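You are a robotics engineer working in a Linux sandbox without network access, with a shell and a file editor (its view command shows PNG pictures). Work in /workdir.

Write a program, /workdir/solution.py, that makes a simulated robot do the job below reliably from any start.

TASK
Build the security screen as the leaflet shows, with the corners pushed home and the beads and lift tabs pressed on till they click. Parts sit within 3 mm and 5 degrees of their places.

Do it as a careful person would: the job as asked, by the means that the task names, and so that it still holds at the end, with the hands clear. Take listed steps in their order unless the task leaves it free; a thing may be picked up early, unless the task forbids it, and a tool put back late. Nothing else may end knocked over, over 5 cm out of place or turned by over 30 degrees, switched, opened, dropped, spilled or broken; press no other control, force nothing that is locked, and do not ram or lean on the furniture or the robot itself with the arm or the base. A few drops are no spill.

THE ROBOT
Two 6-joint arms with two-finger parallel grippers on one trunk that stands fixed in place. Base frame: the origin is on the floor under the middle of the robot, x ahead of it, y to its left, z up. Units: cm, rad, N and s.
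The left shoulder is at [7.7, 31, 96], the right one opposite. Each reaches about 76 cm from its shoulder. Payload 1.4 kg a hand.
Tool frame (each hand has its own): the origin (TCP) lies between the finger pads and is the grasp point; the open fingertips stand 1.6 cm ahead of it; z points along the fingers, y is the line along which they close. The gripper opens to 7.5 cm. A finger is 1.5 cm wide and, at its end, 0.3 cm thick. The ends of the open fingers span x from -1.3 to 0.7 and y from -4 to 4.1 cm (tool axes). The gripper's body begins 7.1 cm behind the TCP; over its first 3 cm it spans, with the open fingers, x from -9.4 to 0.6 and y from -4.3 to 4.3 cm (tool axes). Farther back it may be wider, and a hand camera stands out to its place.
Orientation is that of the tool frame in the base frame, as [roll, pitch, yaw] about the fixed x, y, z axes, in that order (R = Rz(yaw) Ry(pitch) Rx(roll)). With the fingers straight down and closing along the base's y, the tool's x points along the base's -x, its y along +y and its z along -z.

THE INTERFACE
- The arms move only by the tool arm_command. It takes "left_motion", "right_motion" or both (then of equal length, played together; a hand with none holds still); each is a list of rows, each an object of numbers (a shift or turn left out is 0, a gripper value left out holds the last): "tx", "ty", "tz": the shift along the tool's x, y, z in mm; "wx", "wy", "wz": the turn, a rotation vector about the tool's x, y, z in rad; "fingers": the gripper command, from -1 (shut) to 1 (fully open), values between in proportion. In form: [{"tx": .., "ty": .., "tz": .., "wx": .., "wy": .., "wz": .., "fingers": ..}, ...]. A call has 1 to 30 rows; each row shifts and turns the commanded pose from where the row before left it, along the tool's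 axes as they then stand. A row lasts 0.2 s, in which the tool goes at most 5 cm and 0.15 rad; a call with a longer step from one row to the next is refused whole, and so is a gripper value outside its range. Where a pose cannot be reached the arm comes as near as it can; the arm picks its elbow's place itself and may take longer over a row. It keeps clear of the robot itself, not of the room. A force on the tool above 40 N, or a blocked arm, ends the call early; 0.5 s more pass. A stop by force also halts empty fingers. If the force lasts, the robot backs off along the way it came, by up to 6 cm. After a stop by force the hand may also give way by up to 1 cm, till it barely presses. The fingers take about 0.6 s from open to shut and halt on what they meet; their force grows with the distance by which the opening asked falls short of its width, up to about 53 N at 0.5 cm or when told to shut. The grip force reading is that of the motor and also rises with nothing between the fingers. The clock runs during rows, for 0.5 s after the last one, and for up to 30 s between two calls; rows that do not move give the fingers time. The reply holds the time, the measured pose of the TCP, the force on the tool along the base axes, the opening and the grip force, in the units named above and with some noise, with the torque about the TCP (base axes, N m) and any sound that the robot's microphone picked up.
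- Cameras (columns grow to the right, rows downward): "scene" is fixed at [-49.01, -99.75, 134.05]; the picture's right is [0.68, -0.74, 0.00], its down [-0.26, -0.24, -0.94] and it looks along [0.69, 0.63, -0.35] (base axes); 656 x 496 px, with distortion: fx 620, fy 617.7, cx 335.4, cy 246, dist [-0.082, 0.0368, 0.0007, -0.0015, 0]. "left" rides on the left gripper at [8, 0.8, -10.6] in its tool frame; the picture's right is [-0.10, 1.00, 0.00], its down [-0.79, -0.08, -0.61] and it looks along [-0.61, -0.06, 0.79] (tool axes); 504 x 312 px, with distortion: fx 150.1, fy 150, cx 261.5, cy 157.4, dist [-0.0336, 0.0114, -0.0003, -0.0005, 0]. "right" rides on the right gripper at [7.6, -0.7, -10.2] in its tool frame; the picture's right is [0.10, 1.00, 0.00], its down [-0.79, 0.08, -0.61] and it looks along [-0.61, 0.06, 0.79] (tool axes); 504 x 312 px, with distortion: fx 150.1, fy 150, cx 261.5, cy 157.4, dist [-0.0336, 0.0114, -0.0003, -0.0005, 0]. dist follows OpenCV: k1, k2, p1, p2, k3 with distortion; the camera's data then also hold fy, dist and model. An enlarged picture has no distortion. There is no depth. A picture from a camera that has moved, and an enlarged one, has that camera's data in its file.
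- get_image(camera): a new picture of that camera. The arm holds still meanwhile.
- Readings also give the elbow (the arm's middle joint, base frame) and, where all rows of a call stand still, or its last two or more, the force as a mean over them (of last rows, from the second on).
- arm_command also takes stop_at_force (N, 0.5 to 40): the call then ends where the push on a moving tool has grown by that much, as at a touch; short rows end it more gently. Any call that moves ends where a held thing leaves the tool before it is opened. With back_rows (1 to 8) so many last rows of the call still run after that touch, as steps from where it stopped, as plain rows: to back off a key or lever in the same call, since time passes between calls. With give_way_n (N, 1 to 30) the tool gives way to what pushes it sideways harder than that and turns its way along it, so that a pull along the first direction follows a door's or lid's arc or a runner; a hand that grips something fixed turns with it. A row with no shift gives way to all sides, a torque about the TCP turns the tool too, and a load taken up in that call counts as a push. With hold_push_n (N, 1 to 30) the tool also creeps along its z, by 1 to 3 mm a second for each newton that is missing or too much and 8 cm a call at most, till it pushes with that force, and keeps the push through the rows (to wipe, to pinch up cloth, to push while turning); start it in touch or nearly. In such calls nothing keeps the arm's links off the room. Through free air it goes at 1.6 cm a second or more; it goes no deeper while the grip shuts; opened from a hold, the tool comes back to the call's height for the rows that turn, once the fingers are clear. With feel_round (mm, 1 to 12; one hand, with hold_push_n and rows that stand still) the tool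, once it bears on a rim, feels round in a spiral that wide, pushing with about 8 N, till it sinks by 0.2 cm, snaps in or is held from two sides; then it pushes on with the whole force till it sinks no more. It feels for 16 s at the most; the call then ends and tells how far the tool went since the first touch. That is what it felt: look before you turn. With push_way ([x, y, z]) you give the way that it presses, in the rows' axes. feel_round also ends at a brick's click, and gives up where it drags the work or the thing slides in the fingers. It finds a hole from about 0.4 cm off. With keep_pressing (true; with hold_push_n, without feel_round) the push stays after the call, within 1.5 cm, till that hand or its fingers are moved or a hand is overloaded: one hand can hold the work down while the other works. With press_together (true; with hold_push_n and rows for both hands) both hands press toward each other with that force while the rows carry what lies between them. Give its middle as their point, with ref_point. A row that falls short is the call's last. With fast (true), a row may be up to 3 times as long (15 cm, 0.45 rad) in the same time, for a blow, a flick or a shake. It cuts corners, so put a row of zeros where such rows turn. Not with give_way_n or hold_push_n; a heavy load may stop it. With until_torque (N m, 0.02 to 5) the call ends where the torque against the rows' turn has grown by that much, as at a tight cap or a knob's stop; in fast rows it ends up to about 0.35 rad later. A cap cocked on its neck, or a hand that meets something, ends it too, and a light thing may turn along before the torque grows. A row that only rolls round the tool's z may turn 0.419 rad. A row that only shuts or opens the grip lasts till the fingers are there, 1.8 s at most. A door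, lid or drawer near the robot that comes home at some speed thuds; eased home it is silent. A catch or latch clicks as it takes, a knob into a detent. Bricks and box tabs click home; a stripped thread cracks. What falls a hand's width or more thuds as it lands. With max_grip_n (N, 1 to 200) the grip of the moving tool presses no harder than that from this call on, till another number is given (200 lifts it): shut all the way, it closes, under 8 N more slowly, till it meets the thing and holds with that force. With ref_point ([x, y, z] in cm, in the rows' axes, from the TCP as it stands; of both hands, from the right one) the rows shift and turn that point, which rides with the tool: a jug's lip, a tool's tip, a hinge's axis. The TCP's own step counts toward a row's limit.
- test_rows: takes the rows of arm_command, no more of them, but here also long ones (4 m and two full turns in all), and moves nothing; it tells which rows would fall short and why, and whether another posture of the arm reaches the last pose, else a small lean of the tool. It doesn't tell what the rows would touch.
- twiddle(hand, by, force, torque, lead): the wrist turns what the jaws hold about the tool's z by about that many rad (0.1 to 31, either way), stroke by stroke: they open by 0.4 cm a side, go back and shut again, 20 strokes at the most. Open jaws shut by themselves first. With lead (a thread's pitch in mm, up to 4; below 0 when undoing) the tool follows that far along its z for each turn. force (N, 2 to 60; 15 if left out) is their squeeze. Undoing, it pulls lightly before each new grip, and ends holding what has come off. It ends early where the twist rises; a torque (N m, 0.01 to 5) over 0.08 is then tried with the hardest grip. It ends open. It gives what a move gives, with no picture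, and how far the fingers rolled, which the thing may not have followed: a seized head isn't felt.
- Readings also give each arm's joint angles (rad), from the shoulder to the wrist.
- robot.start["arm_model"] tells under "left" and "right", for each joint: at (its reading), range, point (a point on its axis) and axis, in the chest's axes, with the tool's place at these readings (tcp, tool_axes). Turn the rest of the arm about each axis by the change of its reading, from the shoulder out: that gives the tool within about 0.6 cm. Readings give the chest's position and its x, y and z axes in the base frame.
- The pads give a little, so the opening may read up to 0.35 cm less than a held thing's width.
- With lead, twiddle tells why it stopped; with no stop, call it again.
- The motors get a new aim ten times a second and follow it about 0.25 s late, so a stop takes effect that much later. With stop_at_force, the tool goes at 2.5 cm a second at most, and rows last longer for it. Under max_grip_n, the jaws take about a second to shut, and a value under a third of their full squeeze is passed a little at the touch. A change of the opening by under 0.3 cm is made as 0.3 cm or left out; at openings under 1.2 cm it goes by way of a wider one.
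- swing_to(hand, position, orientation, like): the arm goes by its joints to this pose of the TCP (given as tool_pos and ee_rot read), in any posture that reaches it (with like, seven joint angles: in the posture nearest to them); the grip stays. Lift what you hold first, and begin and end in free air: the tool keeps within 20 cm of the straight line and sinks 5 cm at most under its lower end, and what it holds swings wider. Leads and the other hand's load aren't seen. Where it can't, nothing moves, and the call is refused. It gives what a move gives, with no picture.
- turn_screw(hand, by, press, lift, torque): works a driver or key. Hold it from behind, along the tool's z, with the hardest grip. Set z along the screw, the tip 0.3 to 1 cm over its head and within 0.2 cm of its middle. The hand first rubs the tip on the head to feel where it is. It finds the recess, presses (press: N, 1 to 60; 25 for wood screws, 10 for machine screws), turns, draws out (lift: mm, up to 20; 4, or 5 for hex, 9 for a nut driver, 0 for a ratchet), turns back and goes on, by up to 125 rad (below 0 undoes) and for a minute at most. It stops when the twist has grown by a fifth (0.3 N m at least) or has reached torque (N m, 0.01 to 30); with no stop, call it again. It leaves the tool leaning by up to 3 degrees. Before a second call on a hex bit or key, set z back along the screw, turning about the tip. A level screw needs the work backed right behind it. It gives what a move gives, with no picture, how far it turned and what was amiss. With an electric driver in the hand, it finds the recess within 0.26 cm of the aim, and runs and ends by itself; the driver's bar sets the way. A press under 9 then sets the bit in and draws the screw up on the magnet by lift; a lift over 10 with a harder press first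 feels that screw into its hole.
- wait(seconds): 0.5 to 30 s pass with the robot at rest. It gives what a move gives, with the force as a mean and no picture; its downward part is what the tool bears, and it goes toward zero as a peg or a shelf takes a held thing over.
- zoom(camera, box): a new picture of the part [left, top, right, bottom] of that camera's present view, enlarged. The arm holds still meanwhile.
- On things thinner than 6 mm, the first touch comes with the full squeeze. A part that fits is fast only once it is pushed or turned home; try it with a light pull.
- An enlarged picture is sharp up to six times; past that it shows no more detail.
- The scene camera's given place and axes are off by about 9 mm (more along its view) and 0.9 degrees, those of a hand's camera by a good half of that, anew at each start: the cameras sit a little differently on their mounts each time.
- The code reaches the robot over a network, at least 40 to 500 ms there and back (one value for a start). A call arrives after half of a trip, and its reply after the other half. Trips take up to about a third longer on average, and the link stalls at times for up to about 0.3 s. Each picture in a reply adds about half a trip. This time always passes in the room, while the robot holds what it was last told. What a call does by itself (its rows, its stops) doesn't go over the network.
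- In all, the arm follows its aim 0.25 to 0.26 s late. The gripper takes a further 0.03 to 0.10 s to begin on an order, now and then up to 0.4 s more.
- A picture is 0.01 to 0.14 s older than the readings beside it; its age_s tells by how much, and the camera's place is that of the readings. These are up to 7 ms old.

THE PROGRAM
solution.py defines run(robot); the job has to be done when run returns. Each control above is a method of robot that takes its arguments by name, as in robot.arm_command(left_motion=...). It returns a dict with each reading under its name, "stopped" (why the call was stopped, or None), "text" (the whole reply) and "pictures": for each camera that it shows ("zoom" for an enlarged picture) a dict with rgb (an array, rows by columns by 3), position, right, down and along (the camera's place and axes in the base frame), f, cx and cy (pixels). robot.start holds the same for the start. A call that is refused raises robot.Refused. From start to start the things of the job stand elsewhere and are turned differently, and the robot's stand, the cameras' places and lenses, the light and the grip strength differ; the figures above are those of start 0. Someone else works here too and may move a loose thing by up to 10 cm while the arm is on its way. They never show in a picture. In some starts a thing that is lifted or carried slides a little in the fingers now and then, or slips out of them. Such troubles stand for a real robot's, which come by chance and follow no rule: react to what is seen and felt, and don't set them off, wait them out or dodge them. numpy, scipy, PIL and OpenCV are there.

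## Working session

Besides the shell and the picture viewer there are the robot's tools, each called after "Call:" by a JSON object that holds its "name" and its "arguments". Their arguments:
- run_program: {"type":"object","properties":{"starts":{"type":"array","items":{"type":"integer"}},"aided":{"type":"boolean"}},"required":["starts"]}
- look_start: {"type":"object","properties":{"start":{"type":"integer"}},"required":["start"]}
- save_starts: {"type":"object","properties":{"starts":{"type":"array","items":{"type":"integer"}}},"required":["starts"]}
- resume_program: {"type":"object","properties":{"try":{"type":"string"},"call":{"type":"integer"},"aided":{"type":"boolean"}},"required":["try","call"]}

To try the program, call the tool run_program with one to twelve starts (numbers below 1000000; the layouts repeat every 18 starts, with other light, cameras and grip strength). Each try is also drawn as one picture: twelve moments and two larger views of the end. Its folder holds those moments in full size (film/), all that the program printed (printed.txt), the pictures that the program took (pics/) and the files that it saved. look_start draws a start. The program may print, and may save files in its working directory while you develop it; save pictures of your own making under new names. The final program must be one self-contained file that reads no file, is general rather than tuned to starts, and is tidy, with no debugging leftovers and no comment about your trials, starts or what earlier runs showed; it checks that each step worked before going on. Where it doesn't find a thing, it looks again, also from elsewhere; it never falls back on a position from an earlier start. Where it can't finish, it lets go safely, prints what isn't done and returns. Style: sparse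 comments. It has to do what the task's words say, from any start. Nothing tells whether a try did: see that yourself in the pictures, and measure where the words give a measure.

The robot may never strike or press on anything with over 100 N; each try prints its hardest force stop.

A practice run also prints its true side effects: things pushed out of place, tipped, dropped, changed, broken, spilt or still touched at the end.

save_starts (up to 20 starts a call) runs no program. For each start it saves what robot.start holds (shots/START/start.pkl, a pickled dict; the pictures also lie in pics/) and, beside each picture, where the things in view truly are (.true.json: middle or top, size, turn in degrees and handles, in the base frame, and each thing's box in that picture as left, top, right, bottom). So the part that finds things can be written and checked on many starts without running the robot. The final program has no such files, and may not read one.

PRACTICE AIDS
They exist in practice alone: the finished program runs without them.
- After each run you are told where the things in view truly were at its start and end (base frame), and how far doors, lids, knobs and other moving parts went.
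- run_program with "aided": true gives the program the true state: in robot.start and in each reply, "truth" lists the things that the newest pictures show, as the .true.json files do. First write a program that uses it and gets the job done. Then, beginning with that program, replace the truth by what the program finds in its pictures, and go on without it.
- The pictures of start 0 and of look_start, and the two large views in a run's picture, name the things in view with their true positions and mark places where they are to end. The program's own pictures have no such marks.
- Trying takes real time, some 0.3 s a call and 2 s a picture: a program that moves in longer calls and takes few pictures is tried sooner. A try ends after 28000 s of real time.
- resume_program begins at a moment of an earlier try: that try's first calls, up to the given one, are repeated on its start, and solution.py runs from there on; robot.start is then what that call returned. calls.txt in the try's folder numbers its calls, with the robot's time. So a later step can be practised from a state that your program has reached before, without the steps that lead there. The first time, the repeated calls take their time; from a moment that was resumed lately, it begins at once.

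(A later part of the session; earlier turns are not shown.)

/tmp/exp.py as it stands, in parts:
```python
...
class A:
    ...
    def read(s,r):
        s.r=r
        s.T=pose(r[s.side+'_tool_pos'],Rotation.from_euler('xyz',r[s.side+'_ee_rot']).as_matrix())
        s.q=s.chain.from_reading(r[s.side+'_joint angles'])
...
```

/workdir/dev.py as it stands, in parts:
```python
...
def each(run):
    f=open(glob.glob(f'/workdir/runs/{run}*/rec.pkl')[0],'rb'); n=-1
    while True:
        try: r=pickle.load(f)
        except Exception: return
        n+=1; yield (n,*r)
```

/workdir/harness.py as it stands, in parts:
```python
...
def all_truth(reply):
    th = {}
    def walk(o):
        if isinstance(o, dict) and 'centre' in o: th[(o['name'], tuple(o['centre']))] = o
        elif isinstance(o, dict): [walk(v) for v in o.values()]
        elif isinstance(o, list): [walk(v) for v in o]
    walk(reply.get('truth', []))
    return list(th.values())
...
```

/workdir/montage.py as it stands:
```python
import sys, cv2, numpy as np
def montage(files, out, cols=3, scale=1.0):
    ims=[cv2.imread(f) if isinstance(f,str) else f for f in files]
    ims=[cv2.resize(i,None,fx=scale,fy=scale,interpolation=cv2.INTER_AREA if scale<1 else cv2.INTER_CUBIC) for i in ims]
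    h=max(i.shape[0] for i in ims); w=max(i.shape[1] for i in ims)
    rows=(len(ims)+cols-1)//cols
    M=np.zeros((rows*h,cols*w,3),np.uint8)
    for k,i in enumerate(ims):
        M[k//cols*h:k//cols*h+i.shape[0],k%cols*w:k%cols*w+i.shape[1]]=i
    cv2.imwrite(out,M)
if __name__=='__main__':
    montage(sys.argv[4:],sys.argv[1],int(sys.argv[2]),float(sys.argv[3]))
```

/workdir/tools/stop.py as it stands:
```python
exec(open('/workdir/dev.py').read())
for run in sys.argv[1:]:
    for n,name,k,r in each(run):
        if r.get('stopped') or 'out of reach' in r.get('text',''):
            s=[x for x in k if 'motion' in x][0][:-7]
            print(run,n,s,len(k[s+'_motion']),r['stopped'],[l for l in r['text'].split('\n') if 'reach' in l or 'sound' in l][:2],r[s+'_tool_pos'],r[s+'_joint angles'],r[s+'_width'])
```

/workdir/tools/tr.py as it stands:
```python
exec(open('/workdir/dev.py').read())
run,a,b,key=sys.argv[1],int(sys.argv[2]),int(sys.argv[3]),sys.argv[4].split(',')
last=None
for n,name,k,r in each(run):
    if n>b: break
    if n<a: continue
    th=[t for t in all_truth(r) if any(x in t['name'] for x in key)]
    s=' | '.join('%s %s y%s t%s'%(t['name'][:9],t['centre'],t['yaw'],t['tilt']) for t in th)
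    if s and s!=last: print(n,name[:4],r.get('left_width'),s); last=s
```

Call:
{"name": "run_program", "arguments": {"starts": [96,98,99,100,101,102,103,105,107,108,109,113], "aided": true}}

```text
start 96: the program ran to its end; ended at 1910 s after 1684 calls; force stops 0; side effects: none; picture: runs/032_start96/film.png
truly, at the start (base frame, cm): studded bottom rail middle [54.5, -22.0, 74.9], turned 178.0 degrees; plain top rail middle [62.2, -7.1, 74.7], turned -77.0 degrees; security mesh panel middle [56.6, -49.3, 82.9], turned 12.0 degrees; short screen rail middle [63.0, 33.1, 74.7], turned -17.0 degrees; short screen rail middle [59.1, 17.5, 74.7], turned -133.0 degrees; screen corner stake middle [48.0, -12.5, 74.7], turned -15.0 degrees; screen corner stake middle [28.3, 15.5, 74.7], turned 116.0 degrees; screen corner stake middle [43.0, -1.9, 74.7], turned -142.0 degrees; screen corner stake middle [40.6, 11.2, 74.7], turned 175.0 degrees; short clamping bead middle [48.1, -28.5, 74.6], turned 4.0 degrees; short clamping bead middle [30.8, -28.2, 74.6], turned -129.0 degrees; long clamping bead middle [53.3, -33.9, 74.6], turned -2.0 degrees; long clamping bead middle [57.4, -41.2, 74.6], turned -9.0 degrees; lift tab middle [34.8, 5.3, 74.8], turned -88.0 degrees; lift tab middle [37.5, -44.5, 74.8], turned 43.0 degrees; slotted mesh stand middle [56.7, -49.5, 75.6], turned -78.0 degrees
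truly, at the end (base frame, cm): studded bottom rail middle [30.4, 21.0, 74.9], turned -90.0 degrees; plain top rail middle [48.3, 21.2, 74.7], turned 90.0 degrees; security mesh panel middle [39.3, 21.2, 74.4], turned 91.0 degrees; short screen rail middle [39.4, 8.8, 74.7], turned 1.0 degrees; short screen rail middle [39.3, 33.5, 74.7], turned -179.0 degrees; screen corner stake middle [47.3, 9.9, 74.7], turned 90.0 degrees; screen corner stake middle [47.1, 32.5, 74.7], turned -179.0 degrees; screen corner stake middle [31.5, 9.8, 74.7], turned 1.0 degrees; screen corner stake middle [31.5, 32.3, 74.7], turned -90.0 degrees; short clamping bead middle [39.4, 9.8, 75.1], turned -180.0 degrees; short clamping bead middle [39.3, 32.5, 75.1], turned 0.0 degrees; long clamping bead middle [31.4, 21.1, 75.1], turned -90.0 degrees; long clamping bead middle [47.3, 21.2, 75.1], turned 90.0 degrees; lift tab middle [29.8, 27.0, 76.4], turned -89.0 degrees; lift tab middle [29.8, 15.0, 76.4], turned -89.0 degrees
Taking stock, since the left arm was stopped.
Taking stock, since the short rail is not where it was.
Taking stock, since the top rail could not be gripped where it lay.
The screen is built.

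start 98: the program ran to its end; ended at 1724 s after 1803 calls; force stops 0; side effects: none; picture: runs/032_start98/film.png
truly, at the start (base frame, cm): studded bottom rail middle [35.8, -1.2, 74.9], turned 93.0 degrees; plain top rail middle [63.0, -13.7, 74.7], turned -71.0 degrees; security mesh panel middle [50.3, -47.8, 82.9], turned -2.0 degrees; short screen rail middle [63.3, 16.2, 74.7], turned 107.0 degrees; short screen rail middle [42.6, 38.9, 74.7], turned 108.0 degrees; screen corner stake middle [45.3, 9.8, 74.7], turned 47.0 degrees; screen corner stake middle [52.4, -8.8, 74.7], turned 61.0 degrees; screen corner stake middle [53.6, 38.8, 74.7], turned -96.0 degrees; screen corner stake middle [37.8, 19.8, 74.7], turned 102.0 degrees; short clamping bead middle [38.6, -26.6, 74.6], turned -22.0 degrees; short clamping bead middle [56.7, -33.2, 74.6], turned 13.0 degrees; long clamping bead middle [45.4, -60.9, 74.6], turned -145.0 degrees; long clamping bead middle [58.5, -39.3, 74.6], turned -1.0 degrees; lift tab middle [33.0, -18.0, 74.8], turned 10.0 degrees; lift tab middle [44.3, -34.1, 74.8], turned -56.0 degrees; slotted mesh stand middle [50.2, -48.0, 75.6], turned -92.0 degrees
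truly, at the end (base frame, cm): studded bottom rail middle [31.7, 20.8, 74.9], turned -88.0 degrees; plain top rail middle [49.6, 21.4, 74.7], turned 92.0 degrees; security mesh panel middle [40.8, 21.1, 74.4], turned 92.0 degrees; short screen rail middle [41.2, 8.6, 74.7], turned 2.0 degrees; short screen rail middle [40.2, 33.4, 74.7], turned -178.0 degrees; screen corner stake middle [33.2, 9.4, 74.7], turned 2.0 degrees; screen corner stake middle [49.0, 9.9, 74.7], turned 92.0 degrees; screen corner stake middle [32.5, 32.1, 74.7], turned -88.0 degrees; screen corner stake middle [48.1, 32.6, 74.7], turned -178.0 degrees; short clamping bead middle [40.3, 32.4, 75.1], turned 2.0 degrees; short clamping bead middle [41.1, 9.6, 75.1], turned 2.0 degrees; long clamping bead middle [32.7, 20.8, 75.1], turned 92.0 degrees; long clamping bead middle [48.6, 21.3, 75.1], turned 92.0 degrees; lift tab middle [31.3, 14.7, 76.4], turned 93.0 degrees; slotted mesh stand middle [50.2, -47.8, 75.6], turned -93.0 degrees
Taking stock, since the top rail could not be gripped where it lay.
Taking stock, since the top bead lay on its side.
Taking stock, since the black bead could not be gripped where it lay.
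The screen is built.

start 99: the program ran to its end; ended at 1995 s after 2011 calls; force stops 1, the hardest at 40 N; side effects: none; picture: runs/032_start99/film.png
truly, at the start (base frame, cm): studded bottom rail middle [47.2, 22.9, 74.9], turned 69.0 degrees; plain top rail middle [61.0, 4.7, 74.7], turned -105.0 degrees; security mesh panel middle [51.5, -31.6, 82.9], turned 25.0 degrees; short screen rail middle [37.6, 57.8, 74.7], turned 89.0 degrees; short screen rail middle [48.5, 51.9, 74.7], turned 129.0 degrees; screen corner stake middle [29.3, 56.2, 74.7], turned -41.0 degrees; screen corner stake middle [66.5, 35.3, 74.7], turned -83.0 degrees; screen corner stake middle [52.5, 38.7, 74.7], turned 68.0 degrees; screen corner stake middle [34.7, 35.0, 74.7], turned -25.0 degrees; short clamping bead middle [44.1, 1.2, 74.6], turned 48.0 degrees; short clamping bead middle [54.3, -13.4, 74.6], turned 10.0 degrees; long clamping bead middle [48.0, -17.5, 74.6], turned 0.0 degrees; long clamping bead middle [49.7, -23.8, 74.6], turned 178.0 degrees; lift tab middle [25.7, -4.4, 74.8], turned 136.0 degrees; lift tab middle [28.7, 13.6, 74.8], turned 138.0 degrees; slotted mesh stand middle [51.6, -31.8, 75.6], turned -65.0 degrees
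truly, at the end (base frame, cm): studded bottom rail middle [32.0, 40.6, 74.9], turned -78.0 degrees; plain top rail middle [49.4, 44.3, 74.7], turned 102.0 degrees; security mesh panel middle [40.7, 42.4, 74.4], turned 102.0 degrees; short screen rail middle [38.1, 54.6, 74.7], turned -168.0 degrees; short screen rail middle [43.4, 30.3, 74.7], turned 12.0 degrees; screen corner stake middle [46.0, 55.1, 74.7], turned -168.0 degrees; screen corner stake middle [50.7, 33.0, 74.7], turned 102.0 degrees; screen corner stake middle [30.7, 51.9, 74.7], turned -78.0 degrees; screen corner stake middle [35.5, 29.7, 74.7], turned 12.0 degrees; short clamping bead middle [38.3, 53.6, 75.1], turned 12.0 degrees; short clamping bead middle [43.2, 31.3, 75.1], turned 12.0 degrees; long clamping bead middle [33.0, 40.8, 75.1], turned 102.0 degrees; long clamping bead middle [48.5, 44.1, 75.1], turned -78.0 degrees; lift tab middle [32.7, 34.6, 76.4], turned 103.0 degrees; lift tab middle [30.1, 46.4, 76.4], turned 102.0 degrees
Taking stock, since the top bead lay on its side.
Taking stock, since the black bead could not be gripped where it lay.
The screen is built.

start 100: the program ran to its end; ended at 2465 s after 2141 calls; force stops 0; side effects: none; picture: runs/032_start100/film.png
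truly, at the start (base frame, cm): studded bottom rail middle [59.7, 2.2, 74.9], turned 176.0 degrees; plain top rail middle [57.3, 18.0, 74.7], turned 31.0 degrees; security mesh panel middle [43.5, -46.8, 82.9], turned 31.0 degrees; short screen rail middle [64.1, 29.2, 74.7], turned -172.0 degrees; short screen rail middle [58.4, 39.6, 74.7], turned -3.0 degrees; screen corner stake middle [32.8, -4.6, 74.7], turned 99.0 degrees; screen corner stake middle [38.3, 19.8, 74.7], turned -105.0 degrees; screen corner stake middle [36.4, 8.8, 74.7], turned 33.0 degrees; screen corner stake middle [36.6, 46.0, 74.7], turned 109.0 degrees; short clamping bead middle [46.5, -27.9, 74.6], turned -180.0 degrees; short clamping bead middle [63.1, -8.9, 74.6], turned -142.0 degrees; long clamping bead middle [69.3, -31.3, 74.6], turned 13.0 degrees; long clamping bead middle [49.3, -37.6, 74.6], turned -4.0 degrees; lift tab middle [32.6, -16.6, 74.8], turned 12.0 degrees; lift tab middle [39.9, -17.3, 74.8], turned -111.0 degrees; slotted mesh stand middle [43.6, -47.0, 75.6], turned -59.0 degrees
truly, at the end (base frame, cm): studded bottom rail middle [32.1, 27.1, 74.9], turned -91.0 degrees; plain top rail middle [49.9, 26.9, 74.7], turned 89.0 degrees; security mesh panel middle [40.9, 27.0, 74.4], turned 89.0 degrees; short screen rail middle [40.8, 14.6, 74.7], turned -1.0 degrees; short screen rail middle [41.2, 39.4, 74.7], turned 179.0 degrees; screen corner stake middle [48.6, 15.6, 74.7], turned 89.0 degrees; screen corner stake middle [48.9, 38.2, 74.7], turned 179.0 degrees; screen corner stake middle [33.0, 15.8, 74.7], turned -1.0 degrees; screen corner stake middle [33.3, 38.4, 74.7], turned -91.0 degrees; short clamping bead middle [40.8, 15.6, 75.1], turned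 179.0 degrees; short clamping bead middle [41.1, 38.4, 75.1], turned -1.0 degrees; long clamping bead middle [33.1, 27.1, 75.1], turned -91.0 degrees; long clamping bead middle [48.9, 26.9, 75.1], turned -91.0 degrees; lift tab middle [31.6, 33.1, 76.4], turned -91.0 degrees; lift tab middle [31.4, 21.1, 76.4], turned 90.0 degrees; slotted mesh stand middle [43.7, -47.1, 75.6], turned -59.0 degrees
Taking stock, since the fingers met something at the short bead.
Taking stock, since there is no place for the black bead.
The screen is built.

start 101: the program ran to its end; ended at 1696 s after 1858 calls; force stops 0; side effects: none; picture: runs/032_start101/film.png
truly, at the start (base frame, cm): studded bottom rail middle [44.1, 14.7, 74.9], turned -89.0 degrees; plain top rail middle [57.5, -4.5, 74.7], turned 89.0 degrees; security mesh panel middle [45.3, -37.3, 82.9], turned 2.0 degrees; short screen rail middle [59.8, 33.9, 74.7], turned -14.0 degrees; short screen rail middle [64.2, 47.6, 74.7], turned -40.0 degrees; screen corner stake middle [36.1, 21.8, 74.7], turned 100.0 degrees; screen corner stake middle [33.9, 12.9, 74.7], turned -92.0 degrees; screen corner stake middle [41.8, 35.8, 74.7], turned 137.0 degrees; screen corner stake middle [51.5, 50.3, 74.7], turned 102.0 degrees; short clamping bead middle [44.6, -18.3, 74.6], turned 9.0 degrees; short clamping bead middle [48.9, -48.3, 74.6], turned -177.0 degrees; long clamping bead middle [51.7, -26.3, 74.6], turned 8.0 degrees; long clamping bead middle [47.2, -30.9, 74.6], turned 0.0 degrees; lift tab middle [52.1, 9.7, 74.8], turned 85.0 degrees; lift tab middle [37.5, -12.1, 74.8], turned -126.0 degrees; slotted mesh stand middle [45.3, -37.5, 75.6], turned -88.0 degrees
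truly, at the end (base frame, cm): studded bottom rail middle [32.0, 31.8, 74.9], turned -88.0 degrees; plain top rail middle [49.8, 32.1, 74.7], turned 91.0 degrees; security mesh panel middle [41.0, 31.8, 74.4], turned 91.0 degrees; short screen rail middle [40.6, 44.3, 74.7], turned -179.0 degrees; short screen rail middle [41.2, 19.5, 74.7], turned 1.0 degrees; screen corner stake middle [49.0, 20.8, 74.7], turned 92.0 degrees; screen corner stake middle [33.4, 20.4, 74.7], turned 1.0 degrees; screen corner stake middle [32.8, 43.1, 74.7], turned -89.0 degrees; screen corner stake middle [48.5, 43.4, 74.7], turned -179.0 degrees; short clamping bead middle [40.6, 43.3, 75.1], turned 1.0 degrees; short clamping bead middle [41.2, 20.5, 75.1], turned 1.0 degrees; long clamping bead middle [33.0, 31.8, 75.1], turned 91.0 degrees; long clamping bead middle [48.9, 32.1, 75.0], turned -89.0 degrees; lift tab middle [31.2, 37.7, 76.4], turned -89.0 degrees; lift tab middle [31.5, 25.7, 76.4], turned 92.0 degrees; slotted mesh stand middle [45.2, -37.4, 75.6], turned -89.0 degrees
Taking stock, since the short bead is not where it was.
The screen is built.

start 102: the program ran to its end; ended at 3071 s after 2763 calls; force stops 0; side effects: none; picture: runs/032_start102/film.png
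truly, at the start (base frame, cm): studded bottom rail middle [42.3, 3.9, 74.9], turned 90.0 degrees; plain top rail middle [54.6, 23.2, 74.7], turned 50.0 degrees; security mesh panel middle [40.6, -34.3, 82.9], turned 15.0 degrees; short screen rail middle [37.6, 24.2, 74.7], turned -104.0 degrees; short screen rail middle [61.8, 39.0, 74.7], turned -17.0 degrees; screen corner stake middle [28.6, 12.0, 74.7], turned 108.0 degrees; screen corner stake middle [28.6, 40.1, 74.7], turned 96.0 degrees; screen corner stake middle [34.4, 55.4, 74.7], turned -130.0 degrees; screen corner stake middle [44.1, 42.7, 74.7], turned 113.0 degrees; short clamping bead middle [43.7, -12.2, 74.6], turned -2.0 degrees; short clamping bead middle [59.8, 6.4, 74.6], turned -153.0 degrees; long clamping bead middle [53.7, -19.0, 74.6], turned -168.0 degrees; long clamping bead middle [47.8, -24.7, 74.6], turned 1.0 degrees; lift tab middle [32.1, -18.2, 74.8], turned 161.0 degrees; lift tab middle [32.9, -8.0, 74.8], turned -143.0 degrees; slotted mesh stand middle [40.7, -34.5, 75.6], turned -75.0 degrees
truly, at the end (base frame, cm): studded bottom rail middle [30.4, 35.3, 74.9], turned -85.0 degrees; plain top rail middle [48.3, 36.9, 74.7], turned 95.0 degrees; security mesh panel middle [39.3, 35.9, 74.4], turned 95.0 degrees; short screen rail middle [40.5, 23.7, 74.7], turned 5.0 degrees; short screen rail middle [38.1, 48.4, 74.7], turned -175.0 degrees; screen corner stake middle [48.2, 25.5, 74.7], turned 94.0 degrees; screen corner stake middle [46.2, 48.1, 74.7], turned -174.0 degrees; screen corner stake middle [30.5, 46.6, 74.7], turned -85.0 degrees; screen corner stake middle [32.6, 24.1, 74.7], turned 5.0 degrees; short clamping bead middle [40.4, 24.7, 75.1], turned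 5.0 degrees; short clamping bead middle [38.2, 47.4, 75.1], turned -175.0 degrees; long clamping bead middle [31.4, 35.4, 75.1], turned 95.0 degrees; long clamping bead middle [37.8, 63.3, 74.6], turned 2.0 degrees; lift tab middle [32.1, -18.2, 74.8], turned 161.0 degrees; lift tab middle [32.9, -8.0, 74.8], turned -143.0 degrees; slotted mesh stand middle [40.6, -34.2, 75.6], turned -75.0 degrees
Taking stock, since the top bead lay on its side.
Taking stock, since the black bead could not be gripped where it lay.
Taking stock, since the top bead lay on its side.
Taking stock, since the black bead could not be gripped where it lay.
Taking stock, since the top bead does not click.
enough

start 103: the program ran to its end; ended at 2114 s after 2105 calls; force stops 0; side effects: none; picture: runs/032_start103/film.png
truly, at the start (base frame, cm): studded bottom rail middle [39.1, -3.2, 74.9], turned -142.0 degrees; plain top rail middle [38.3, 32.7, 74.7], turned -86.0 degrees; security mesh panel middle [40.9, -34.9, 82.9], turned 10.0 degrees; short screen rail middle [57.2, 14.4, 74.7], turned -165.0 degrees; short screen rail middle [61.5, 30.8, 74.7], turned 91.0 degrees; screen corner stake middle [27.6, 21.3, 74.7], turned 112.0 degrees; screen corner stake middle [49.2, 29.4, 74.7], turned 67.0 degrees; screen corner stake middle [46.9, 51.9, 74.7], turned -153.0 degrees; screen corner stake middle [37.0, 58.2, 74.7], turned 111.0 degrees; short clamping bead middle [60.0, -1.1, 74.6], turned 97.0 degrees; short clamping bead middle [25.8, -6.8, 74.6], turned -94.0 degrees; long clamping bead middle [52.4, -19.7, 74.6], turned 16.0 degrees; long clamping bead middle [54.7, -27.5, 74.6], turned 8.0 degrees; lift tab middle [38.1, -15.5, 74.8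], turned 130.0 degrees; lift tab middle [54.1, 0.3, 74.8], turned -162.0 degrees; slotted mesh stand middle [40.9, -35.1, 75.6], turned -80.0 degrees
truly, at the end (base frame, cm): studded bottom rail middle [31.7, 36.6, 74.9], turned -82.0 degrees; plain top rail middle [49.3, 39.1, 74.7], turned 98.0 degrees; security mesh panel middle [40.6, 37.7, 74.4], turned 98.0 degrees; short screen rail middle [42.2, 25.5, 74.7], turned 8.0 degrees; short screen rail middle [38.9, 50.2, 74.7], turned -172.0 degrees; screen corner stake middle [49.8, 27.7, 74.7], turned 98.0 degrees; screen corner stake middle [34.3, 25.5, 74.7], turned 8.0 degrees; screen corner stake middle [31.3, 48.0, 74.7], turned -81.0 degrees; screen corner stake middle [46.7, 50.1, 74.7], turned -172.0 degrees; short clamping bead middle [39.0, 49.2, 75.1], turned -172.0 degrees; short clamping bead middle [42.1, 26.5, 75.0], turned 8.0 degrees; long clamping bead middle [32.7, 36.7, 75.1], turned 98.0 degrees; long clamping bead middle [48.4, 38.9, 75.1], turned 98.0 degrees; lift tab middle [32.0, 30.5, 76.4], turned 98.0 degrees; lift tab middle [30.3, 42.4, 76.4], turned -83.0 degrees; slotted mesh stand middle [40.8, -34.9, 75.6], turned -81.0 degrees
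Taking stock, since the short rail could not be gripped where it lay.
Taking stock, since the left tab does not click.
Taking stock, since the tab is not where it was.
The screen is built.

start 105: the program ran to its end; ended at 1147 s after 1231 calls; force stops 0; side effects: none; picture: runs/032_start105/film.png
truly, at the start (base frame, cm): studded bottom rail middle [57.3, 15.6, 74.9], turned -168.0 degrees; plain top rail middle [60.5, -12.2, 74.7], turned 117.0 degrees; security mesh panel middle [56.2, -45.5, 82.9], turned 9.0 degrees; short screen rail middle [34.6, 16.9, 74.7], turned -12.0 degrees; short screen rail middle [66.3, 28.6, 74.7], turned -37.0 degrees; screen corner stake middle [41.4, 37.3, 74.7], turned -59.0 degrees; screen corner stake middle [29.4, 0.6, 74.7], turned 174.0 degrees; screen corner stake middle [29.6, 25.5, 74.7], turned -121.0 degrees; screen corner stake middle [55.4, 47.0, 74.7], turned -32.0 degrees; short clamping bead middle [44.9, -2.6, 74.6], turned -100.0 degrees; short clamping bead middle [48.5, -27.4, 74.6], turned -8.0 degrees; long clamping bead middle [50.3, -31.9, 74.6], turned 1.0 degrees; long clamping bead middle [48.6, -37.3, 74.6], turned -8.0 degrees; lift tab middle [31.9, -18.4, 74.8], turned -110.0 degrees; lift tab middle [36.6, -46.9, 74.8], turned -72.0 degrees
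truly, at the end (base frame, cm): studded bottom rail middle [30.5, 24.4, 74.9], turned -87.0 degrees; plain top rail middle [48.4, 25.2, 74.7], turned 92.0 degrees; security mesh panel middle [39.6, 24.9, 74.4], turned 92.0 degrees; short screen rail middle [40.0, 12.4, 74.7], turned 3.0 degrees; short screen rail middle [39.0, 37.2, 74.7], turned -177.0 degrees; screen corner stake middle [31.1, 35.7, 74.7], turned -88.0 degrees; screen corner stake middle [32.1, 13.1, 74.7], turned 4.0 degrees; screen corner stake middle [47.8, 13.9, 74.7], turned 92.0 degrees; screen corner stake middle [46.9, 36.4, 74.7], turned -177.0 degrees; short clamping bead middle [44.9, -2.6, 74.6], turned -100.0 degrees; short clamping bead middle [48.5, -27.4, 74.6], turned -8.0 degrees; long clamping bead middle [50.3, -31.9, 74.6], turned 1.0 degrees; long clamping bead middle [48.6, -37.3, 74.6], turned -8.0 degrees; lift tab middle [31.9, -18.4, 74.8], turned -110.0 degrees; lift tab middle [36.6, -46.9, 74.8], turned -72.0 degrees
Taking stock, since the left arm was stopped.
Taking stock, since the left arm was stopped.
Taking stock, since the left arm was stopped.
Taking stock, since the left arm was stopped.
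Taking stock, since the left arm was stopped.
Taking stock, since the left arm was stopped.
Taking stock, since the left arm was stopped.
Taking stock, since the left arm was stopped.
Not done: left bead, right bead, bottom bead, top bead, left tab, right tab

start 107: the program ran to its end; ended at 3158 s after 2415 calls; force stops 0; side effects: none; picture: runs/032_start107/film.png
truly, at the start (base frame, cm): studded bottom rail middle [27.3, -7.1, 74.9], turned 92.0 degrees; plain top rail middle [35.2, 45.2, 74.7], turned 123.0 degrees; security mesh panel middle [44.1, -47.4, 82.9], turned -6.0 degrees; short screen rail middle [64.0, 35.9, 74.7], turned -10.0 degrees; short screen rail middle [50.4, 12.0, 74.7], turned 107.0 degrees; screen corner stake middle [23.0, 15.4, 74.7], turned 122.0 degrees; screen corner stake middle [29.3, 26.3, 74.7], turned 19.0 degrees; screen corner stake middle [41.3, 10.8, 74.7], turned 128.0 degrees; screen corner stake middle [50.5, 26.0, 74.7], turned -153.0 degrees; short clamping bead middle [48.6, -12.5, 74.6], turned -70.0 degrees; short clamping bead middle [37.3, -27.3, 74.6], turned -31.0 degrees; long clamping bead middle [42.9, -39.4, 74.6], turned 8.0 degrees; long clamping bead middle [24.4, -34.9, 74.6], turned 86.0 degrees; lift tab middle [35.5, -2.4, 74.8], turned 10.0 degrees; lift tab middle [35.0, -19.0, 74.8], turned 77.0 degrees; leaflet middle [68.2, -6.4, 87.3], turned -86.0 degrees
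truly, at the end (base frame, cm): studded bottom rail middle [31.1, 27.6, 74.9], turned -92.0 degrees; plain top rail middle [49.1, 27.1, 74.7], turned 88.0 degrees; security mesh panel middle [40.0, 27.4, 74.4], turned 88.0 degrees; short screen rail middle [39.8, 14.9, 74.7], turned -2.0 degrees; short screen rail middle [40.5, 39.7, 74.7], turned 178.0 degrees; screen corner stake middle [47.6, 15.8, 74.7], turned 88.0 degrees; screen corner stake middle [48.3, 38.4, 74.7], turned 179.0 degrees; screen corner stake middle [31.9, 16.3, 74.7], turned -1.0 degrees; screen corner stake middle [32.6, 38.8, 74.7], turned -92.0 degrees; short clamping bead middle [40.4, 38.7, 75.1], turned -2.0 degrees; short clamping bead middle [39.8, 15.9, 75.1], turned -2.0 degrees; long clamping bead middle [32.1, 27.6, 75.1], turned 88.0 degrees; long clamping bead middle [48.1, 27.1, 75.1], turned 89.0 degrees; lift tab middle [30.7, 33.6, 76.4], turned -92.0 degrees; lift tab middle [30.4, 21.6, 76.4], turned 89.0 degrees; slotted mesh stand middle [44.1, -47.4, 75.6], turned -97.0 degrees
Taking stock, since the top rail is not where it was.
The screen is built.

start 108: the program ran to its end; ended at 2735 s after 2432 calls; force stops 0; side effects: none; picture: runs/032_start108/film.png
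truly, at the start (base frame, cm): studded bottom rail middle [43.1, -3.0, 74.9], turned -90.0 degrees; plain top rail middle [53.7, 8.9, 74.7], turned 91.0 degrees; security mesh panel middle [59.6, -38.8, 82.9], turned -17.0 degrees; short screen rail middle [69.7, 14.1, 74.7], turned -81.0 degrees; short screen rail middle [55.4, 44.1, 74.7], turned -68.0 degrees; screen corner stake middle [44.3, 14.5, 74.7], turned 142.0 degrees; screen corner stake middle [31.9, 27.1, 74.7], turned 50.0 degrees; screen corner stake middle [43.5, 41.0, 74.7], turned 157.0 degrees; screen corner stake middle [42.1, 24.3, 74.7], turned -104.0 degrees; short clamping bead middle [62.4, -2.4, 74.6], turned 60.0 degrees; short clamping bead middle [46.5, -20.5, 74.6], turned -13.0 degrees; long clamping bead middle [38.7, -36.0, 74.6], turned -86.0 degrees; long clamping bead middle [56.6, -50.5, 74.6], turned 21.0 degrees; lift tab middle [50.0, -14.1, 74.8], turned 25.0 degrees; lift tab middle [56.1, -29.1, 74.8], turned 51.0 degrees; slotted mesh stand middle [59.6, -39.0, 75.6], turned -107.0 degrees
truly, at the end (base frame, cm): studded bottom rail middle [33.2, 24.7, 74.9], turned -89.0 degrees; plain top rail middle [51.1, 25.0, 74.7], turned 91.0 degrees; security mesh panel middle [42.1, 25.0, 74.4], turned 91.0 degrees; short screen rail middle [42.5, 12.5, 74.7], turned 1.0 degrees; short screen rail middle [42.0, 37.2, 74.7], turned -179.0 degrees; screen corner stake middle [34.6, 13.4, 74.7], turned 2.0 degrees; screen corner stake middle [49.8, 36.3, 74.7], turned -179.0 degrees; screen corner stake middle [34.2, 36.0, 74.7], turned -90.0 degrees; screen corner stake middle [50.3, 13.7, 74.7], turned 91.0 degrees; short clamping bead middle [42.0, 36.2, 75.1], turned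 2.0 degrees; short clamping bead middle [42.4, 13.5, 75.1], turned 1.0 degrees; long clamping bead middle [34.2, 24.7, 75.1], turned -89.0 degrees; long clamping bead middle [50.1, 25.0, 75.1], turned 91.0 degrees; lift tab middle [32.5, 30.7, 76.4], turned 92.0 degrees; lift tab middle [32.7, 18.7, 76.4], turned -88.0 degrees
Taking stock, since the short rail could not be gripped where it lay.
Taking stock, since the short rail could not be gripped where it lay.
Taking stock, since there is no place for the black bead.
Taking stock, since the tab is not where it was.
Taking stock, since the tab can't be found.
Taking stock, since the tab can't be found.
Taking stock, since the fingers met something at the tab.
Taking stock, since the tab is not where it was.
enough

start 109: the program ran to its end; ended at 3179 s after 2674 calls; force stops 0; side effects: none; picture: runs/032_start109/film.png
truly, at the start (base frame, cm): studded bottom rail middle [46.0, 5.9, 74.9], turned -83.0 degrees; plain top rail middle [62.2, 21.9, 74.7], turned 55.0 degrees; security mesh panel middle [49.6, -32.4, 82.9], turned 1.0 degrees; short screen rail middle [61.1, 37.7, 74.7], turned 12.0 degrees; short screen rail middle [52.9, 49.5, 74.7], turned 33.0 degrees; screen corner stake middle [46.8, 28.0, 74.7], turned -35.0 degrees; screen corner stake middle [33.0, 23.2, 74.7], turned 20.0 degrees; screen corner stake middle [46.0, 37.5, 74.7], turned -87.0 degrees; screen corner stake middle [37.8, 40.1, 74.7], turned -89.0 degrees; short clamping bead middle [52.9, -9.7, 74.6], turned 85.0 degrees; short clamping bead middle [66.5, -8.1, 74.6], turned 116.0 degrees; long clamping bead middle [63.9, -22.9, 74.6], turned -177.0 degrees; long clamping bead middle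 [44.7, -46.8, 74.6], turned 11.0 degrees; lift tab middle [33.7, 2.1, 74.8], turned -152.0 degrees; lift tab middle [43.2, -21.2, 74.8], turned -179.0 degrees; slotted mesh stand middle [49.6, -32.7, 75.6], turned -89.0 degrees
truly, at the end (base frame, cm): studded bottom rail middle [29.5, 35.6, 74.9], turned -88.0 degrees; plain top rail middle [48.4, 36.4, 74.7], turned 92.0 degrees; security mesh panel middle [39.1, 36.0, 74.4], turned 93.0 degrees; short screen rail middle [38.8, 23.6, 74.7], turned 3.0 degrees; short screen rail middle [37.9, 48.3, 74.7], turned -177.0 degrees; screen corner stake middle [31.0, 24.3, 74.7], turned 2.0 degrees; screen corner stake middle [47.7, 25.1, 74.7], turned 91.0 degrees; screen corner stake middle [30.2, 46.9, 74.7], turned -88.0 degrees; screen corner stake middle [46.8, 47.7, 74.7], turned -177.0 degrees; short clamping bead middle [38.0, 47.3, 75.1], turned 3.0 degrees; short clamping bead middle [38.8, 24.6, 75.1], turned -177.0 degrees; long clamping bead middle [30.5, 35.6, 75.1], turned -88.0 degrees; long clamping bead middle [45.8, 1.8, 74.6], turned -97.0 degrees; lift tab middle [33.7, 2.1, 74.8], turned -152.0 degrees; lift tab middle [43.2, -21.2, 74.8], turned -179.0 degrees
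Taking stock, since the corner is not where it was.
Taking stock, since the left arm was stopped.
Taking stock, since the short bead could not be gripped where it lay.
Taking stock, since the top bead lay on its side.
Taking stock, since the black bead could not be gripped where it lay.
Taking stock, since a joint has come open.
Taking stock, since the short rail could not be gripped where it lay.
Taking stock, since the top rail can't be found.
Taking stock, since the top rail can't be found.
Taking stock, since the top rail can't be found.
Taking stock, since the top rail can't be found.
Taking stock, since the top rail can't be found.
Taking stock, since the top rail can't be found.
Taking stock, since the top rail can't be found.
Taking stock, since the top rail can't be found.
Not done: bottom left corner, left rail, right rail, top rail, top left corner, top right corner, left bead, right bead, top bead, left tab, right tab

start 113: the program ran to its end; ended at 2146 s after 1955 calls; force stops 0; side effects: none; picture: runs/032_start113/film.png
truly, at the start (base frame, cm): studded bottom rail middle [49.3, 20.8, 74.9], turned -149.0 degrees; plain top rail middle [43.3, 35.1, 74.7], turned 1.0 degrees; security mesh panel middle [39.3, -30.1, 82.9], turned 13.0 degrees; short screen rail middle [55.9, 46.4, 74.7], turned 32.0 degrees; short screen rail middle [29.2, 23.3, 74.7], turned 93.0 degrees; screen corner stake middle [27.0, 42.1, 74.7], turned 157.0 degrees; screen corner stake middle [50.3, 62.3, 74.7], turned -31.0 degrees; screen corner stake middle [32.4, 58.7, 74.7], turned -128.0 degrees; screen corner stake middle [37.6, 46.7, 74.7], turned -137.0 degrees; short clamping bead middle [47.6, 3.3, 74.6], turned 132.0 degrees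; short clamping bead middle [26.0, -6.4, 74.6], turned -92.0 degrees; long clamping bead middle [63.3, -15.8, 74.6], turned 3.0 degrees; long clamping bead middle [39.9, -13.0, 74.6], turned 19.0 degrees; lift tab middle [32.8, -4.8, 74.8], turned -115.0 degrees; lift tab middle [28.2, 7.4, 74.8], turned 110.0 degrees; slotted mesh stand middle [39.4, -30.3, 75.6], turned -77.0 degrees
truly, at the end (base frame, cm): studded bottom rail middle [31.1, 40.5, 74.9], turned -78.0 degrees; plain top rail middle [48.5, 44.3, 74.7], turned 102.0 degrees; security mesh panel middle [39.9, 42.4, 74.4], turned 102.0 degrees; short screen rail middle [37.1, 54.5, 74.7], turned -168.0 degrees; short screen rail middle [42.5, 30.3, 74.7], turned 12.0 degrees; screen corner stake middle [45.1, 55.1, 74.7], turned -167.0 degrees; screen corner stake middle [34.6, 29.7, 74.7], turned 12.0 degrees; screen corner stake middle [29.7, 51.8, 74.7], turned -78.0 degrees; screen corner stake middle [49.8, 33.1, 74.7], turned 102.0 degrees; short clamping bead middle [37.3, 53.5, 75.1], turned -168.0 degrees; short clamping bead middle [42.2, 31.3, 75.1], turned 12.0 degrees; long clamping bead middle [32.1, 40.7, 75.1], turned 102.0 degrees; long clamping bead middle [47.5, 44.1, 75.1], turned -78.0 degrees; lift tab middle [31.8, 34.5, 76.4], turned 103.0 degrees; lift tab middle [29.2, 46.2, 76.4], turned -78.0 degrees; slotted mesh stand middle [39.4, -30.3, 75.6], turned -77.0 degrees
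Taking stock, since the left arm was stopped.
Taking stock, since the left arm was stopped.
Taking stock, since the black bead is not where it was.
Taking stock, since the top bead lay on its side.
Taking stock, since the black bead could not be gripped where it lay.
The screen is built.
```

```bash
cd /workdir; grep -v "step 22" /tmp/mass.txt | cut -c1-300; grep -o "F [0-9]* no [a-z ]*" /tmp/mass.txt; for s in 99 100 102 103 105 107 108 109; do echo -n "$s: "; tools/steps 032_start$s | sed 's/could not be gripped where it lay/RAKE/g' | cut -c1-520; done; python3 tools/stop.py 032_start{96,99,105,109,113} | sed 's/the commanded pose is now the measured one//; s/out of reach, approached as far as the arm can//' | cut -c1-260; python3 tools/beads.py 032_start{98,99,100,102,107,108,109,113} | grep -E 't(8|9|17|18)[0-9]|n 7' | cut -c1-150
```

```text
99: 0@96 1@172 2@237 3@302 4@419 5@503 7@566 9@633 10@729 11@826 12@1017 13@1109 11@1182 15@1189 16@1383 17@1471 18@1529 <F@1606 18 the top bead lay on its side> 11@1613 11@1681 18@1689 <F@1705 18 the black bead RAKE> 11@1716 11@1722 18@1728 19@1789 20@1858 11@1935 [2011 1995] END cpu 135 
100: 0@91 1@169 2@229 3@299 4@396 5@512 7@535 9@598 10@672 11@776 12@827 13@915 11@1243 15@1394 <F@1443 15 the fingers met something at the short bead> 11@1451 11@1458 15@1466 16@1527 17@1613 18@1703 <F@1762 18 there is no place for the black bead> 11@1782 11@1789 18@1795 19@1861 20@1934 11@1998 [2141 2465] END cpu 137 
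102: 0@95 1@180 2@250 3@310 4@417 5@507 7@529 9@601 10@662 11@794 12@868 13@971 11@1081 15@1088 16@1234 17@1299 18@1391 <F@1466 18 the top bead lay on its side> 11@1474 11@1551 18@1562 <F@1579 18 the black bead RAKE> 11@1591 11@1597 18@1605 <F@1655 18 the top bead lay on its side> 11@1664 11@1671 18@1677 <F@1692 18 the black bead RAKE> 11@1704 11@1710 18@1718 <F@2752 18 the top bead does not click> 
103: 0@89 1@137 2@228 3@313 <F@322 3 the short rail RAKE> 3@332 4@402 5@492 7@519 9@578 10@690 11@848 12@911 13@1020 11@1145 15@1257 16@1338 17@1397 18@1482 19@1570 <F@1790 19 the left tab does not click> 11@1810 11@1873 19@1879 <F@1884 19 the tab is not where it was> 11@1896 11@1903 19@1910 20@1957 11@2027 [2105 2114] END cpu 143 
105: 0@93 1@179 2@264 3@330 4@418 5@477 7@503 9@573 10@650 11@753 12@817 13@902 11@944 15@1002 <F@1010 15 the left arm was stopped> 11@1019 11@1026 15@1032 <F@1040 15 the left arm was stopped> 11@1048 11@1055 15@1063 <F@1073 15 the left arm was stopped> 11@1083 11@1089 15@1097 <F@1105 15 the left arm was stopped> 11@1114 11@1121 15@1127 <F@1135 15 the left arm was stopped> 11@1143 11@1150 15@1158 <F@1166 15 the left arm was stopped> 11@1174 11@1180 15@1186 <F@1194 15 the left arm was stopped> 11@1203 11@1209 15@1217 <F@
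107: 0@95 1@147 <F@151 1 the top rail is not where it was> 1@159 2@224 3@288 4@389 5@457 7@480 9@544 10@635 11@761 12@826 13@920 11@1200 15@1523 16@1813 17@1877 18@1962 19@2106 20@2174 11@2248 [2415 3157] END cpu 162 
108: 0@93 1@140 2@227 3@293 4@369 <F@410 4 the short rail RAKE> 4@420 <F@429 4 the short rail RAKE> 4@440 5@507 7@560 9@624 10@699 11@789 12@800 13@878 11@1004 15@1211 16@1307 17@1373 18@1455 <F@1510 18 there is no place for the black bead> 11@1532 11@1611 18@1619 19@1681 20@1760 <F@1862 20 the tab is not where it was> 0@1883 11@1888 11@1894 20@1958 <F@2107 20 the tab can't be found> 11@2253 11@2261 20@2268 <F@2279 20 the fingers met something at the tab> 11@2288 11@2294 20@2300 <F@2319 20 the tab is not where it was> 0
109: 0@90 <F@94 0 the corner is not where it was> 0@98 <F@167 0 the left arm was stopped> 0@173 1@200 2@268 3@339 4@432 5@503 7@529 9@594 10@662 11@767 12@774 13@854 11@896 15@1047 16@1126 <F@1142 16 the short bead RAKE> 11@1154 11@1162 16@1168 17@1255 18@1344 <F@1416 18 the top bead lay on its side> 11@1423 11@1430 18@1437 <F@1452 18 the black bead RAKE> 11@1463 11@1637 18@1645 <F@1758 18 a joint has come open> 1@1763 <F@1773 1 the short rail RAKE> [2674 3179] END cpu 290 
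032_start96 437 left 5 stopped in row 5 (left hand): the held thing left the tool;  [] [60.77, 33.29, 79.19] [-0.101, 1.038, 0.0, 1.037, 0.656, 1.349, -0.33] 0.0
032_start99 1246 left 1 stopped in row 1 (left hand): the force on the tool passed its limit at 40 N (the readings are from after the stop);  [] [37.98, 54.89, 77.6] [-0.616, 0.808, 0.0, 1.518, 0.756, 1.569, -0.44] 0.22
032_start105 1010 left 20 None ['left hand : row 18 (row 18: the arm would meet the other arm; short by 0.4 cm and 0.017 rad)'] [45.48, 1.81, 81.78] [0.623, 0.991, 0.0, 0.984, 1.075, 1.374, -0.916] 2.52
032_start105 1040 left 18 None ['left hand : row 17 (row 17: the arm would meet the other arm; short by 0.8 cm and 0.052 rad)'] [45.35, 1.44, 80.69] [0.63, 1.028, 0.0, 0.96, 1.08, 1.367, -0.935] 2.52
032_start105 1073 left 18 None ['left hand : row 17 (row 17: the arm would meet the other arm; short by 0.9 cm and 0.052 rad)'] [45.44, 1.5, 80.96] [0.628, 1.023, 0.0, 0.96, 1.082, 1.368, -0.932] 2.52
032_start105 1105 left 20 None ['left hand : row 19 (row 19: the arm would meet the other arm; short by 1.7 cm and 0.087 rad)'] [45.83, 1.38, 81.63] [0.625, 1.012, 0.0, 0.949, 1.084, 1.368, -0.939] 2.5
032_start105 1135 left 18 None ['left hand : row 17 (row 17: the arm would meet the other arm; short by 1.1 cm and 0.052 rad)'] [45.24, 1.68, 80.92] [0.627, 1.012, 0.0, 0.979, 1.073, 1.372, -0.918] 2.52
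032_start105 1166 left 18 None ['left hand : row 17 (row 17: the arm would meet the other arm; short by 1.1 cm and 0.052 rad)'] [45.24, 1.63, 81.01] [0.628, 1.025, 0.0, 0.955, 1.096, 1.37, -0.923] 2.52
032_start105 1194 left 18 None ['left hand : row 17 (row 17: the arm would meet the other arm; short by 0.6 cm and 0.035 rad)'] [45.61, 1.38, 80.68] [0.628, 1.035, 0.0, 0.944, 1.084, 1.368, -0.944] 2.48
032_start105 1225 left 20 None ['left hand : row 18 (row 18: the arm would meet the other arm; short by 0.3 cm and 0.017 rad)'] [45.47, 1.76, 81.43] [0.623, 0.995, 0.0, 0.991, 1.065, 1.368, -0.927] 2.54
032_start109 167 left 12 stopped in row 5 (left hand): the held thing left the tool;  [] [43.47, 19.79, 79.18] [0.328, 0.696, 0.0, 1.644, 0.799, 1.478, -1.114] 0.0
032_start113 550 left 16 stopped in row 10 (left hand): the held thing left the tool;  [] [47.8, 25.58, 79.48] [0.14, 0.77, 0.0, 1.496, 0.757, 1.538, -0.473] 0.0
032_start113 915 left 16 None ['left hand : row 13 (row 13: the arm would meet the other arm; short by 1.0 cm and 0.105 rad)'] [41.43, 38.58, 89.1] [-0.171, 0.518, 0.0, 1.525, 1.061, 1.627, -0.34] 7.46
02 lef 1129 (-0.8 -0.0 z1.2 t2) (-0.8 -0.0 z0.5 t3) (-0.8 -0.0 z1.2 t2) (-0.7 0.2 z0.5 t3) dz 0.47 F -5.7 n 7 [0.47]
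02 top 1768 (-0.1 0.3 z0.8 t177) (0.0 0.2 z0.9 t177) (-0.0 0.0 z0.8 t177) (-0.0 0.0 z-0.0 t180) dz 0.03 F -2.2 n 7 [0.05]
02 top 2040 (-0.1 0.3 z1.0 t177) (-0.0 0.0 z1.0 t177) (-0.0 -0.1 z0.9 t177) (-0.1 0.0 z-0.0 t180) dz -0.02 F -0.3 n 7 [-0.05]
02 top 2283 (-0.1 0.3 z1.2 t177) (-0.1 0.0 z0.8 t177) (0.1 -0.0 z1.0 t177) (-0.0 0.1 z-0.0 t180) dz 0.07 F -0.6 n 7 [-0.02]
02 top 2545 (-0.4 0.1 z1.0 t178) (-0.3 0.1 z0.8 t177) (-0.2 0.0 z0.8 t177) (-0.0 0.0 z-0.0 t180) dz -0.06 F 0.5 n 7 [-0.03]
07 lef 1567 (0.1 0.5 z0.9 t3) (-0.3 0.2 z0.9 t3) (-0.3 0.0 z0.9 t2) (-0.3 0.0 z0.2) dz 0.03 F -2.7 n 7 [0.05]
07 top 2002 (0.5 0.3 z0.9 t2) (0.3 0.1 z1.0 t2) (0.3 0.0 z1.0 t2) (0.3 0.0 z0.7 t3) dz -0.01 F -0.8 n 7 [0.52]
09 top 1697 (-0.3 -0.3 z1.0) (-0.3 -0.3 z1.0) (-0.2 -0.2 z1.0) (-0.2 -0.2 z1.0) dz -0.01 F -1.9 n 7 [0.88]
```

```bash
cd /workdir && for p in "99 1595 1720" "113 1590 1760" "109 1405 1460" "102 1455 1700" "98 1400 1600"; do set -- $p; echo "$1: $(tools/lg 032_start$1 $2 $3 'roll_over|rake' 30 | tr '\n' ' ')"; python3 - <<E
exec(open('/workdir/dev.py').read())
last=None
for n,name,k,r in each('032_start$1'):
    if n>$3: break
    if n<$2: continue
    th=[t for t in all_truth(r) if 'long cl' in t['name'] and abs(t['centre'][2]-75.1)>0.06]
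    if th and (last is None or abs(th[-1]['tilt']-last)>2): last=th[-1]['tilt']; print(n,last,th[-1]['centre'][2],'w',r.get('left_width'),end=' | ')
print()
E
done; tools/lg 032_start108 1760 1865 'hover|press|FAILED|forget|pick' 130 | head -40;  python3 tools/tr.py 032_start108 1790 1870 tab | cut -c1-130 | tail -22
```

```text
99: [1696 1640] rake <black bead [ 
1595 54 75.5 w 1.01 | 1599 0 74.6 w 1.51 | 
113: 
1590 0 74.6 w None | 1631 3 76.4 w 1.0 | 1635 0 75.2 w 1.6 | 
109: [1443 1360] rake <black bead [ 
1405 50 75.9 w 1.02 | 1409 0 74.6 w 1.52 | 
102: [1569 1727] rake <black bead [ [1632 1802] roll_over left [1683 1859] rake <black bead [ 
1455 57 74.7 w 0.99 | 1456 90 74.6 w 1.48 | 1633 34 79.9 w 1.08 | 1644 90 74.6 w 1.58 | 
98: [1441 1347] roll_over left [1487 1387] rake <black bead [ 
1400 0 74.6 w 7.49 | 1442 54 80.1 w 0.99 | 1453 0 74.6 w 1.48 | 
[1760 1732] pick right <tab [56.1 -28.9]> grip(w2.8 c0.3 at [0. 1.1 0.3] tilt 76)
[1788 1762] pick right <tab [39.5 -27.7]> grip(w2.8 c0.3 at [-0. 1.1 1.1] tilt 75)
[1807 1786] forget <tab [33.9 -8.6]>
[1843 1857] pick left <tab [34.6 -8.1]> grip(w0.3 c0.0 at [0.1 -0. 3. ] tilt 7)
[1862 1884] FAILED 20 the tab is not where it was
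1790 wait 1.51 lift tab [32.5, 30.7, 76.4] y92.0 t0 | lift tab [39.3, -27.7, 74.7] y17.0 t121
1796 arm_ 1.51 lift tab [32.5, 30.7, 76.4] y92.0 t0 | lift tab [39.3, -27.7, 74.7] y18.0 t120
1799 arm_ 1.51 lift tab [32.5, 30.7, 76.4] y92.0 t0 | lift tab [39.3, -27.8, 78.1] y18.0 t120
1800 arm_ 1.51 lift tab [32.5, 30.7, 76.4] y92.0 t0 | lift tab [34.1, -8.8, 78.8] y152.0 t58
1804 arm_ 1.51 lift tab [32.5, 30.7, 76.4] y92.0 t0 | lift tab [33.8, -8.9, 76.9] y152.0 t59
1805 arm_ 1.51 lift tab [32.5, 30.7, 76.4] y92.0 t0 | lift tab [34.0, -8.6, 75.4] y153.0 t58
1806 arm_ 1.51 lift tab [32.5, 30.7, 76.4] y92.0 t0 | lift tab [34.7, -8.0, 74.7] y154.0 t121
1856 arm_ 0.0 lift tab [32.5, 30.7, 76.4] y92.0 t0 | lift tab [34.8, -7.5, 74.8] y159.0 t103
1857 zoom None lift tab [32.5, 30.7, 76.4] y92.0 t0 | lift tab [34.9, -7.1, 74.7] y159.0 t121
```

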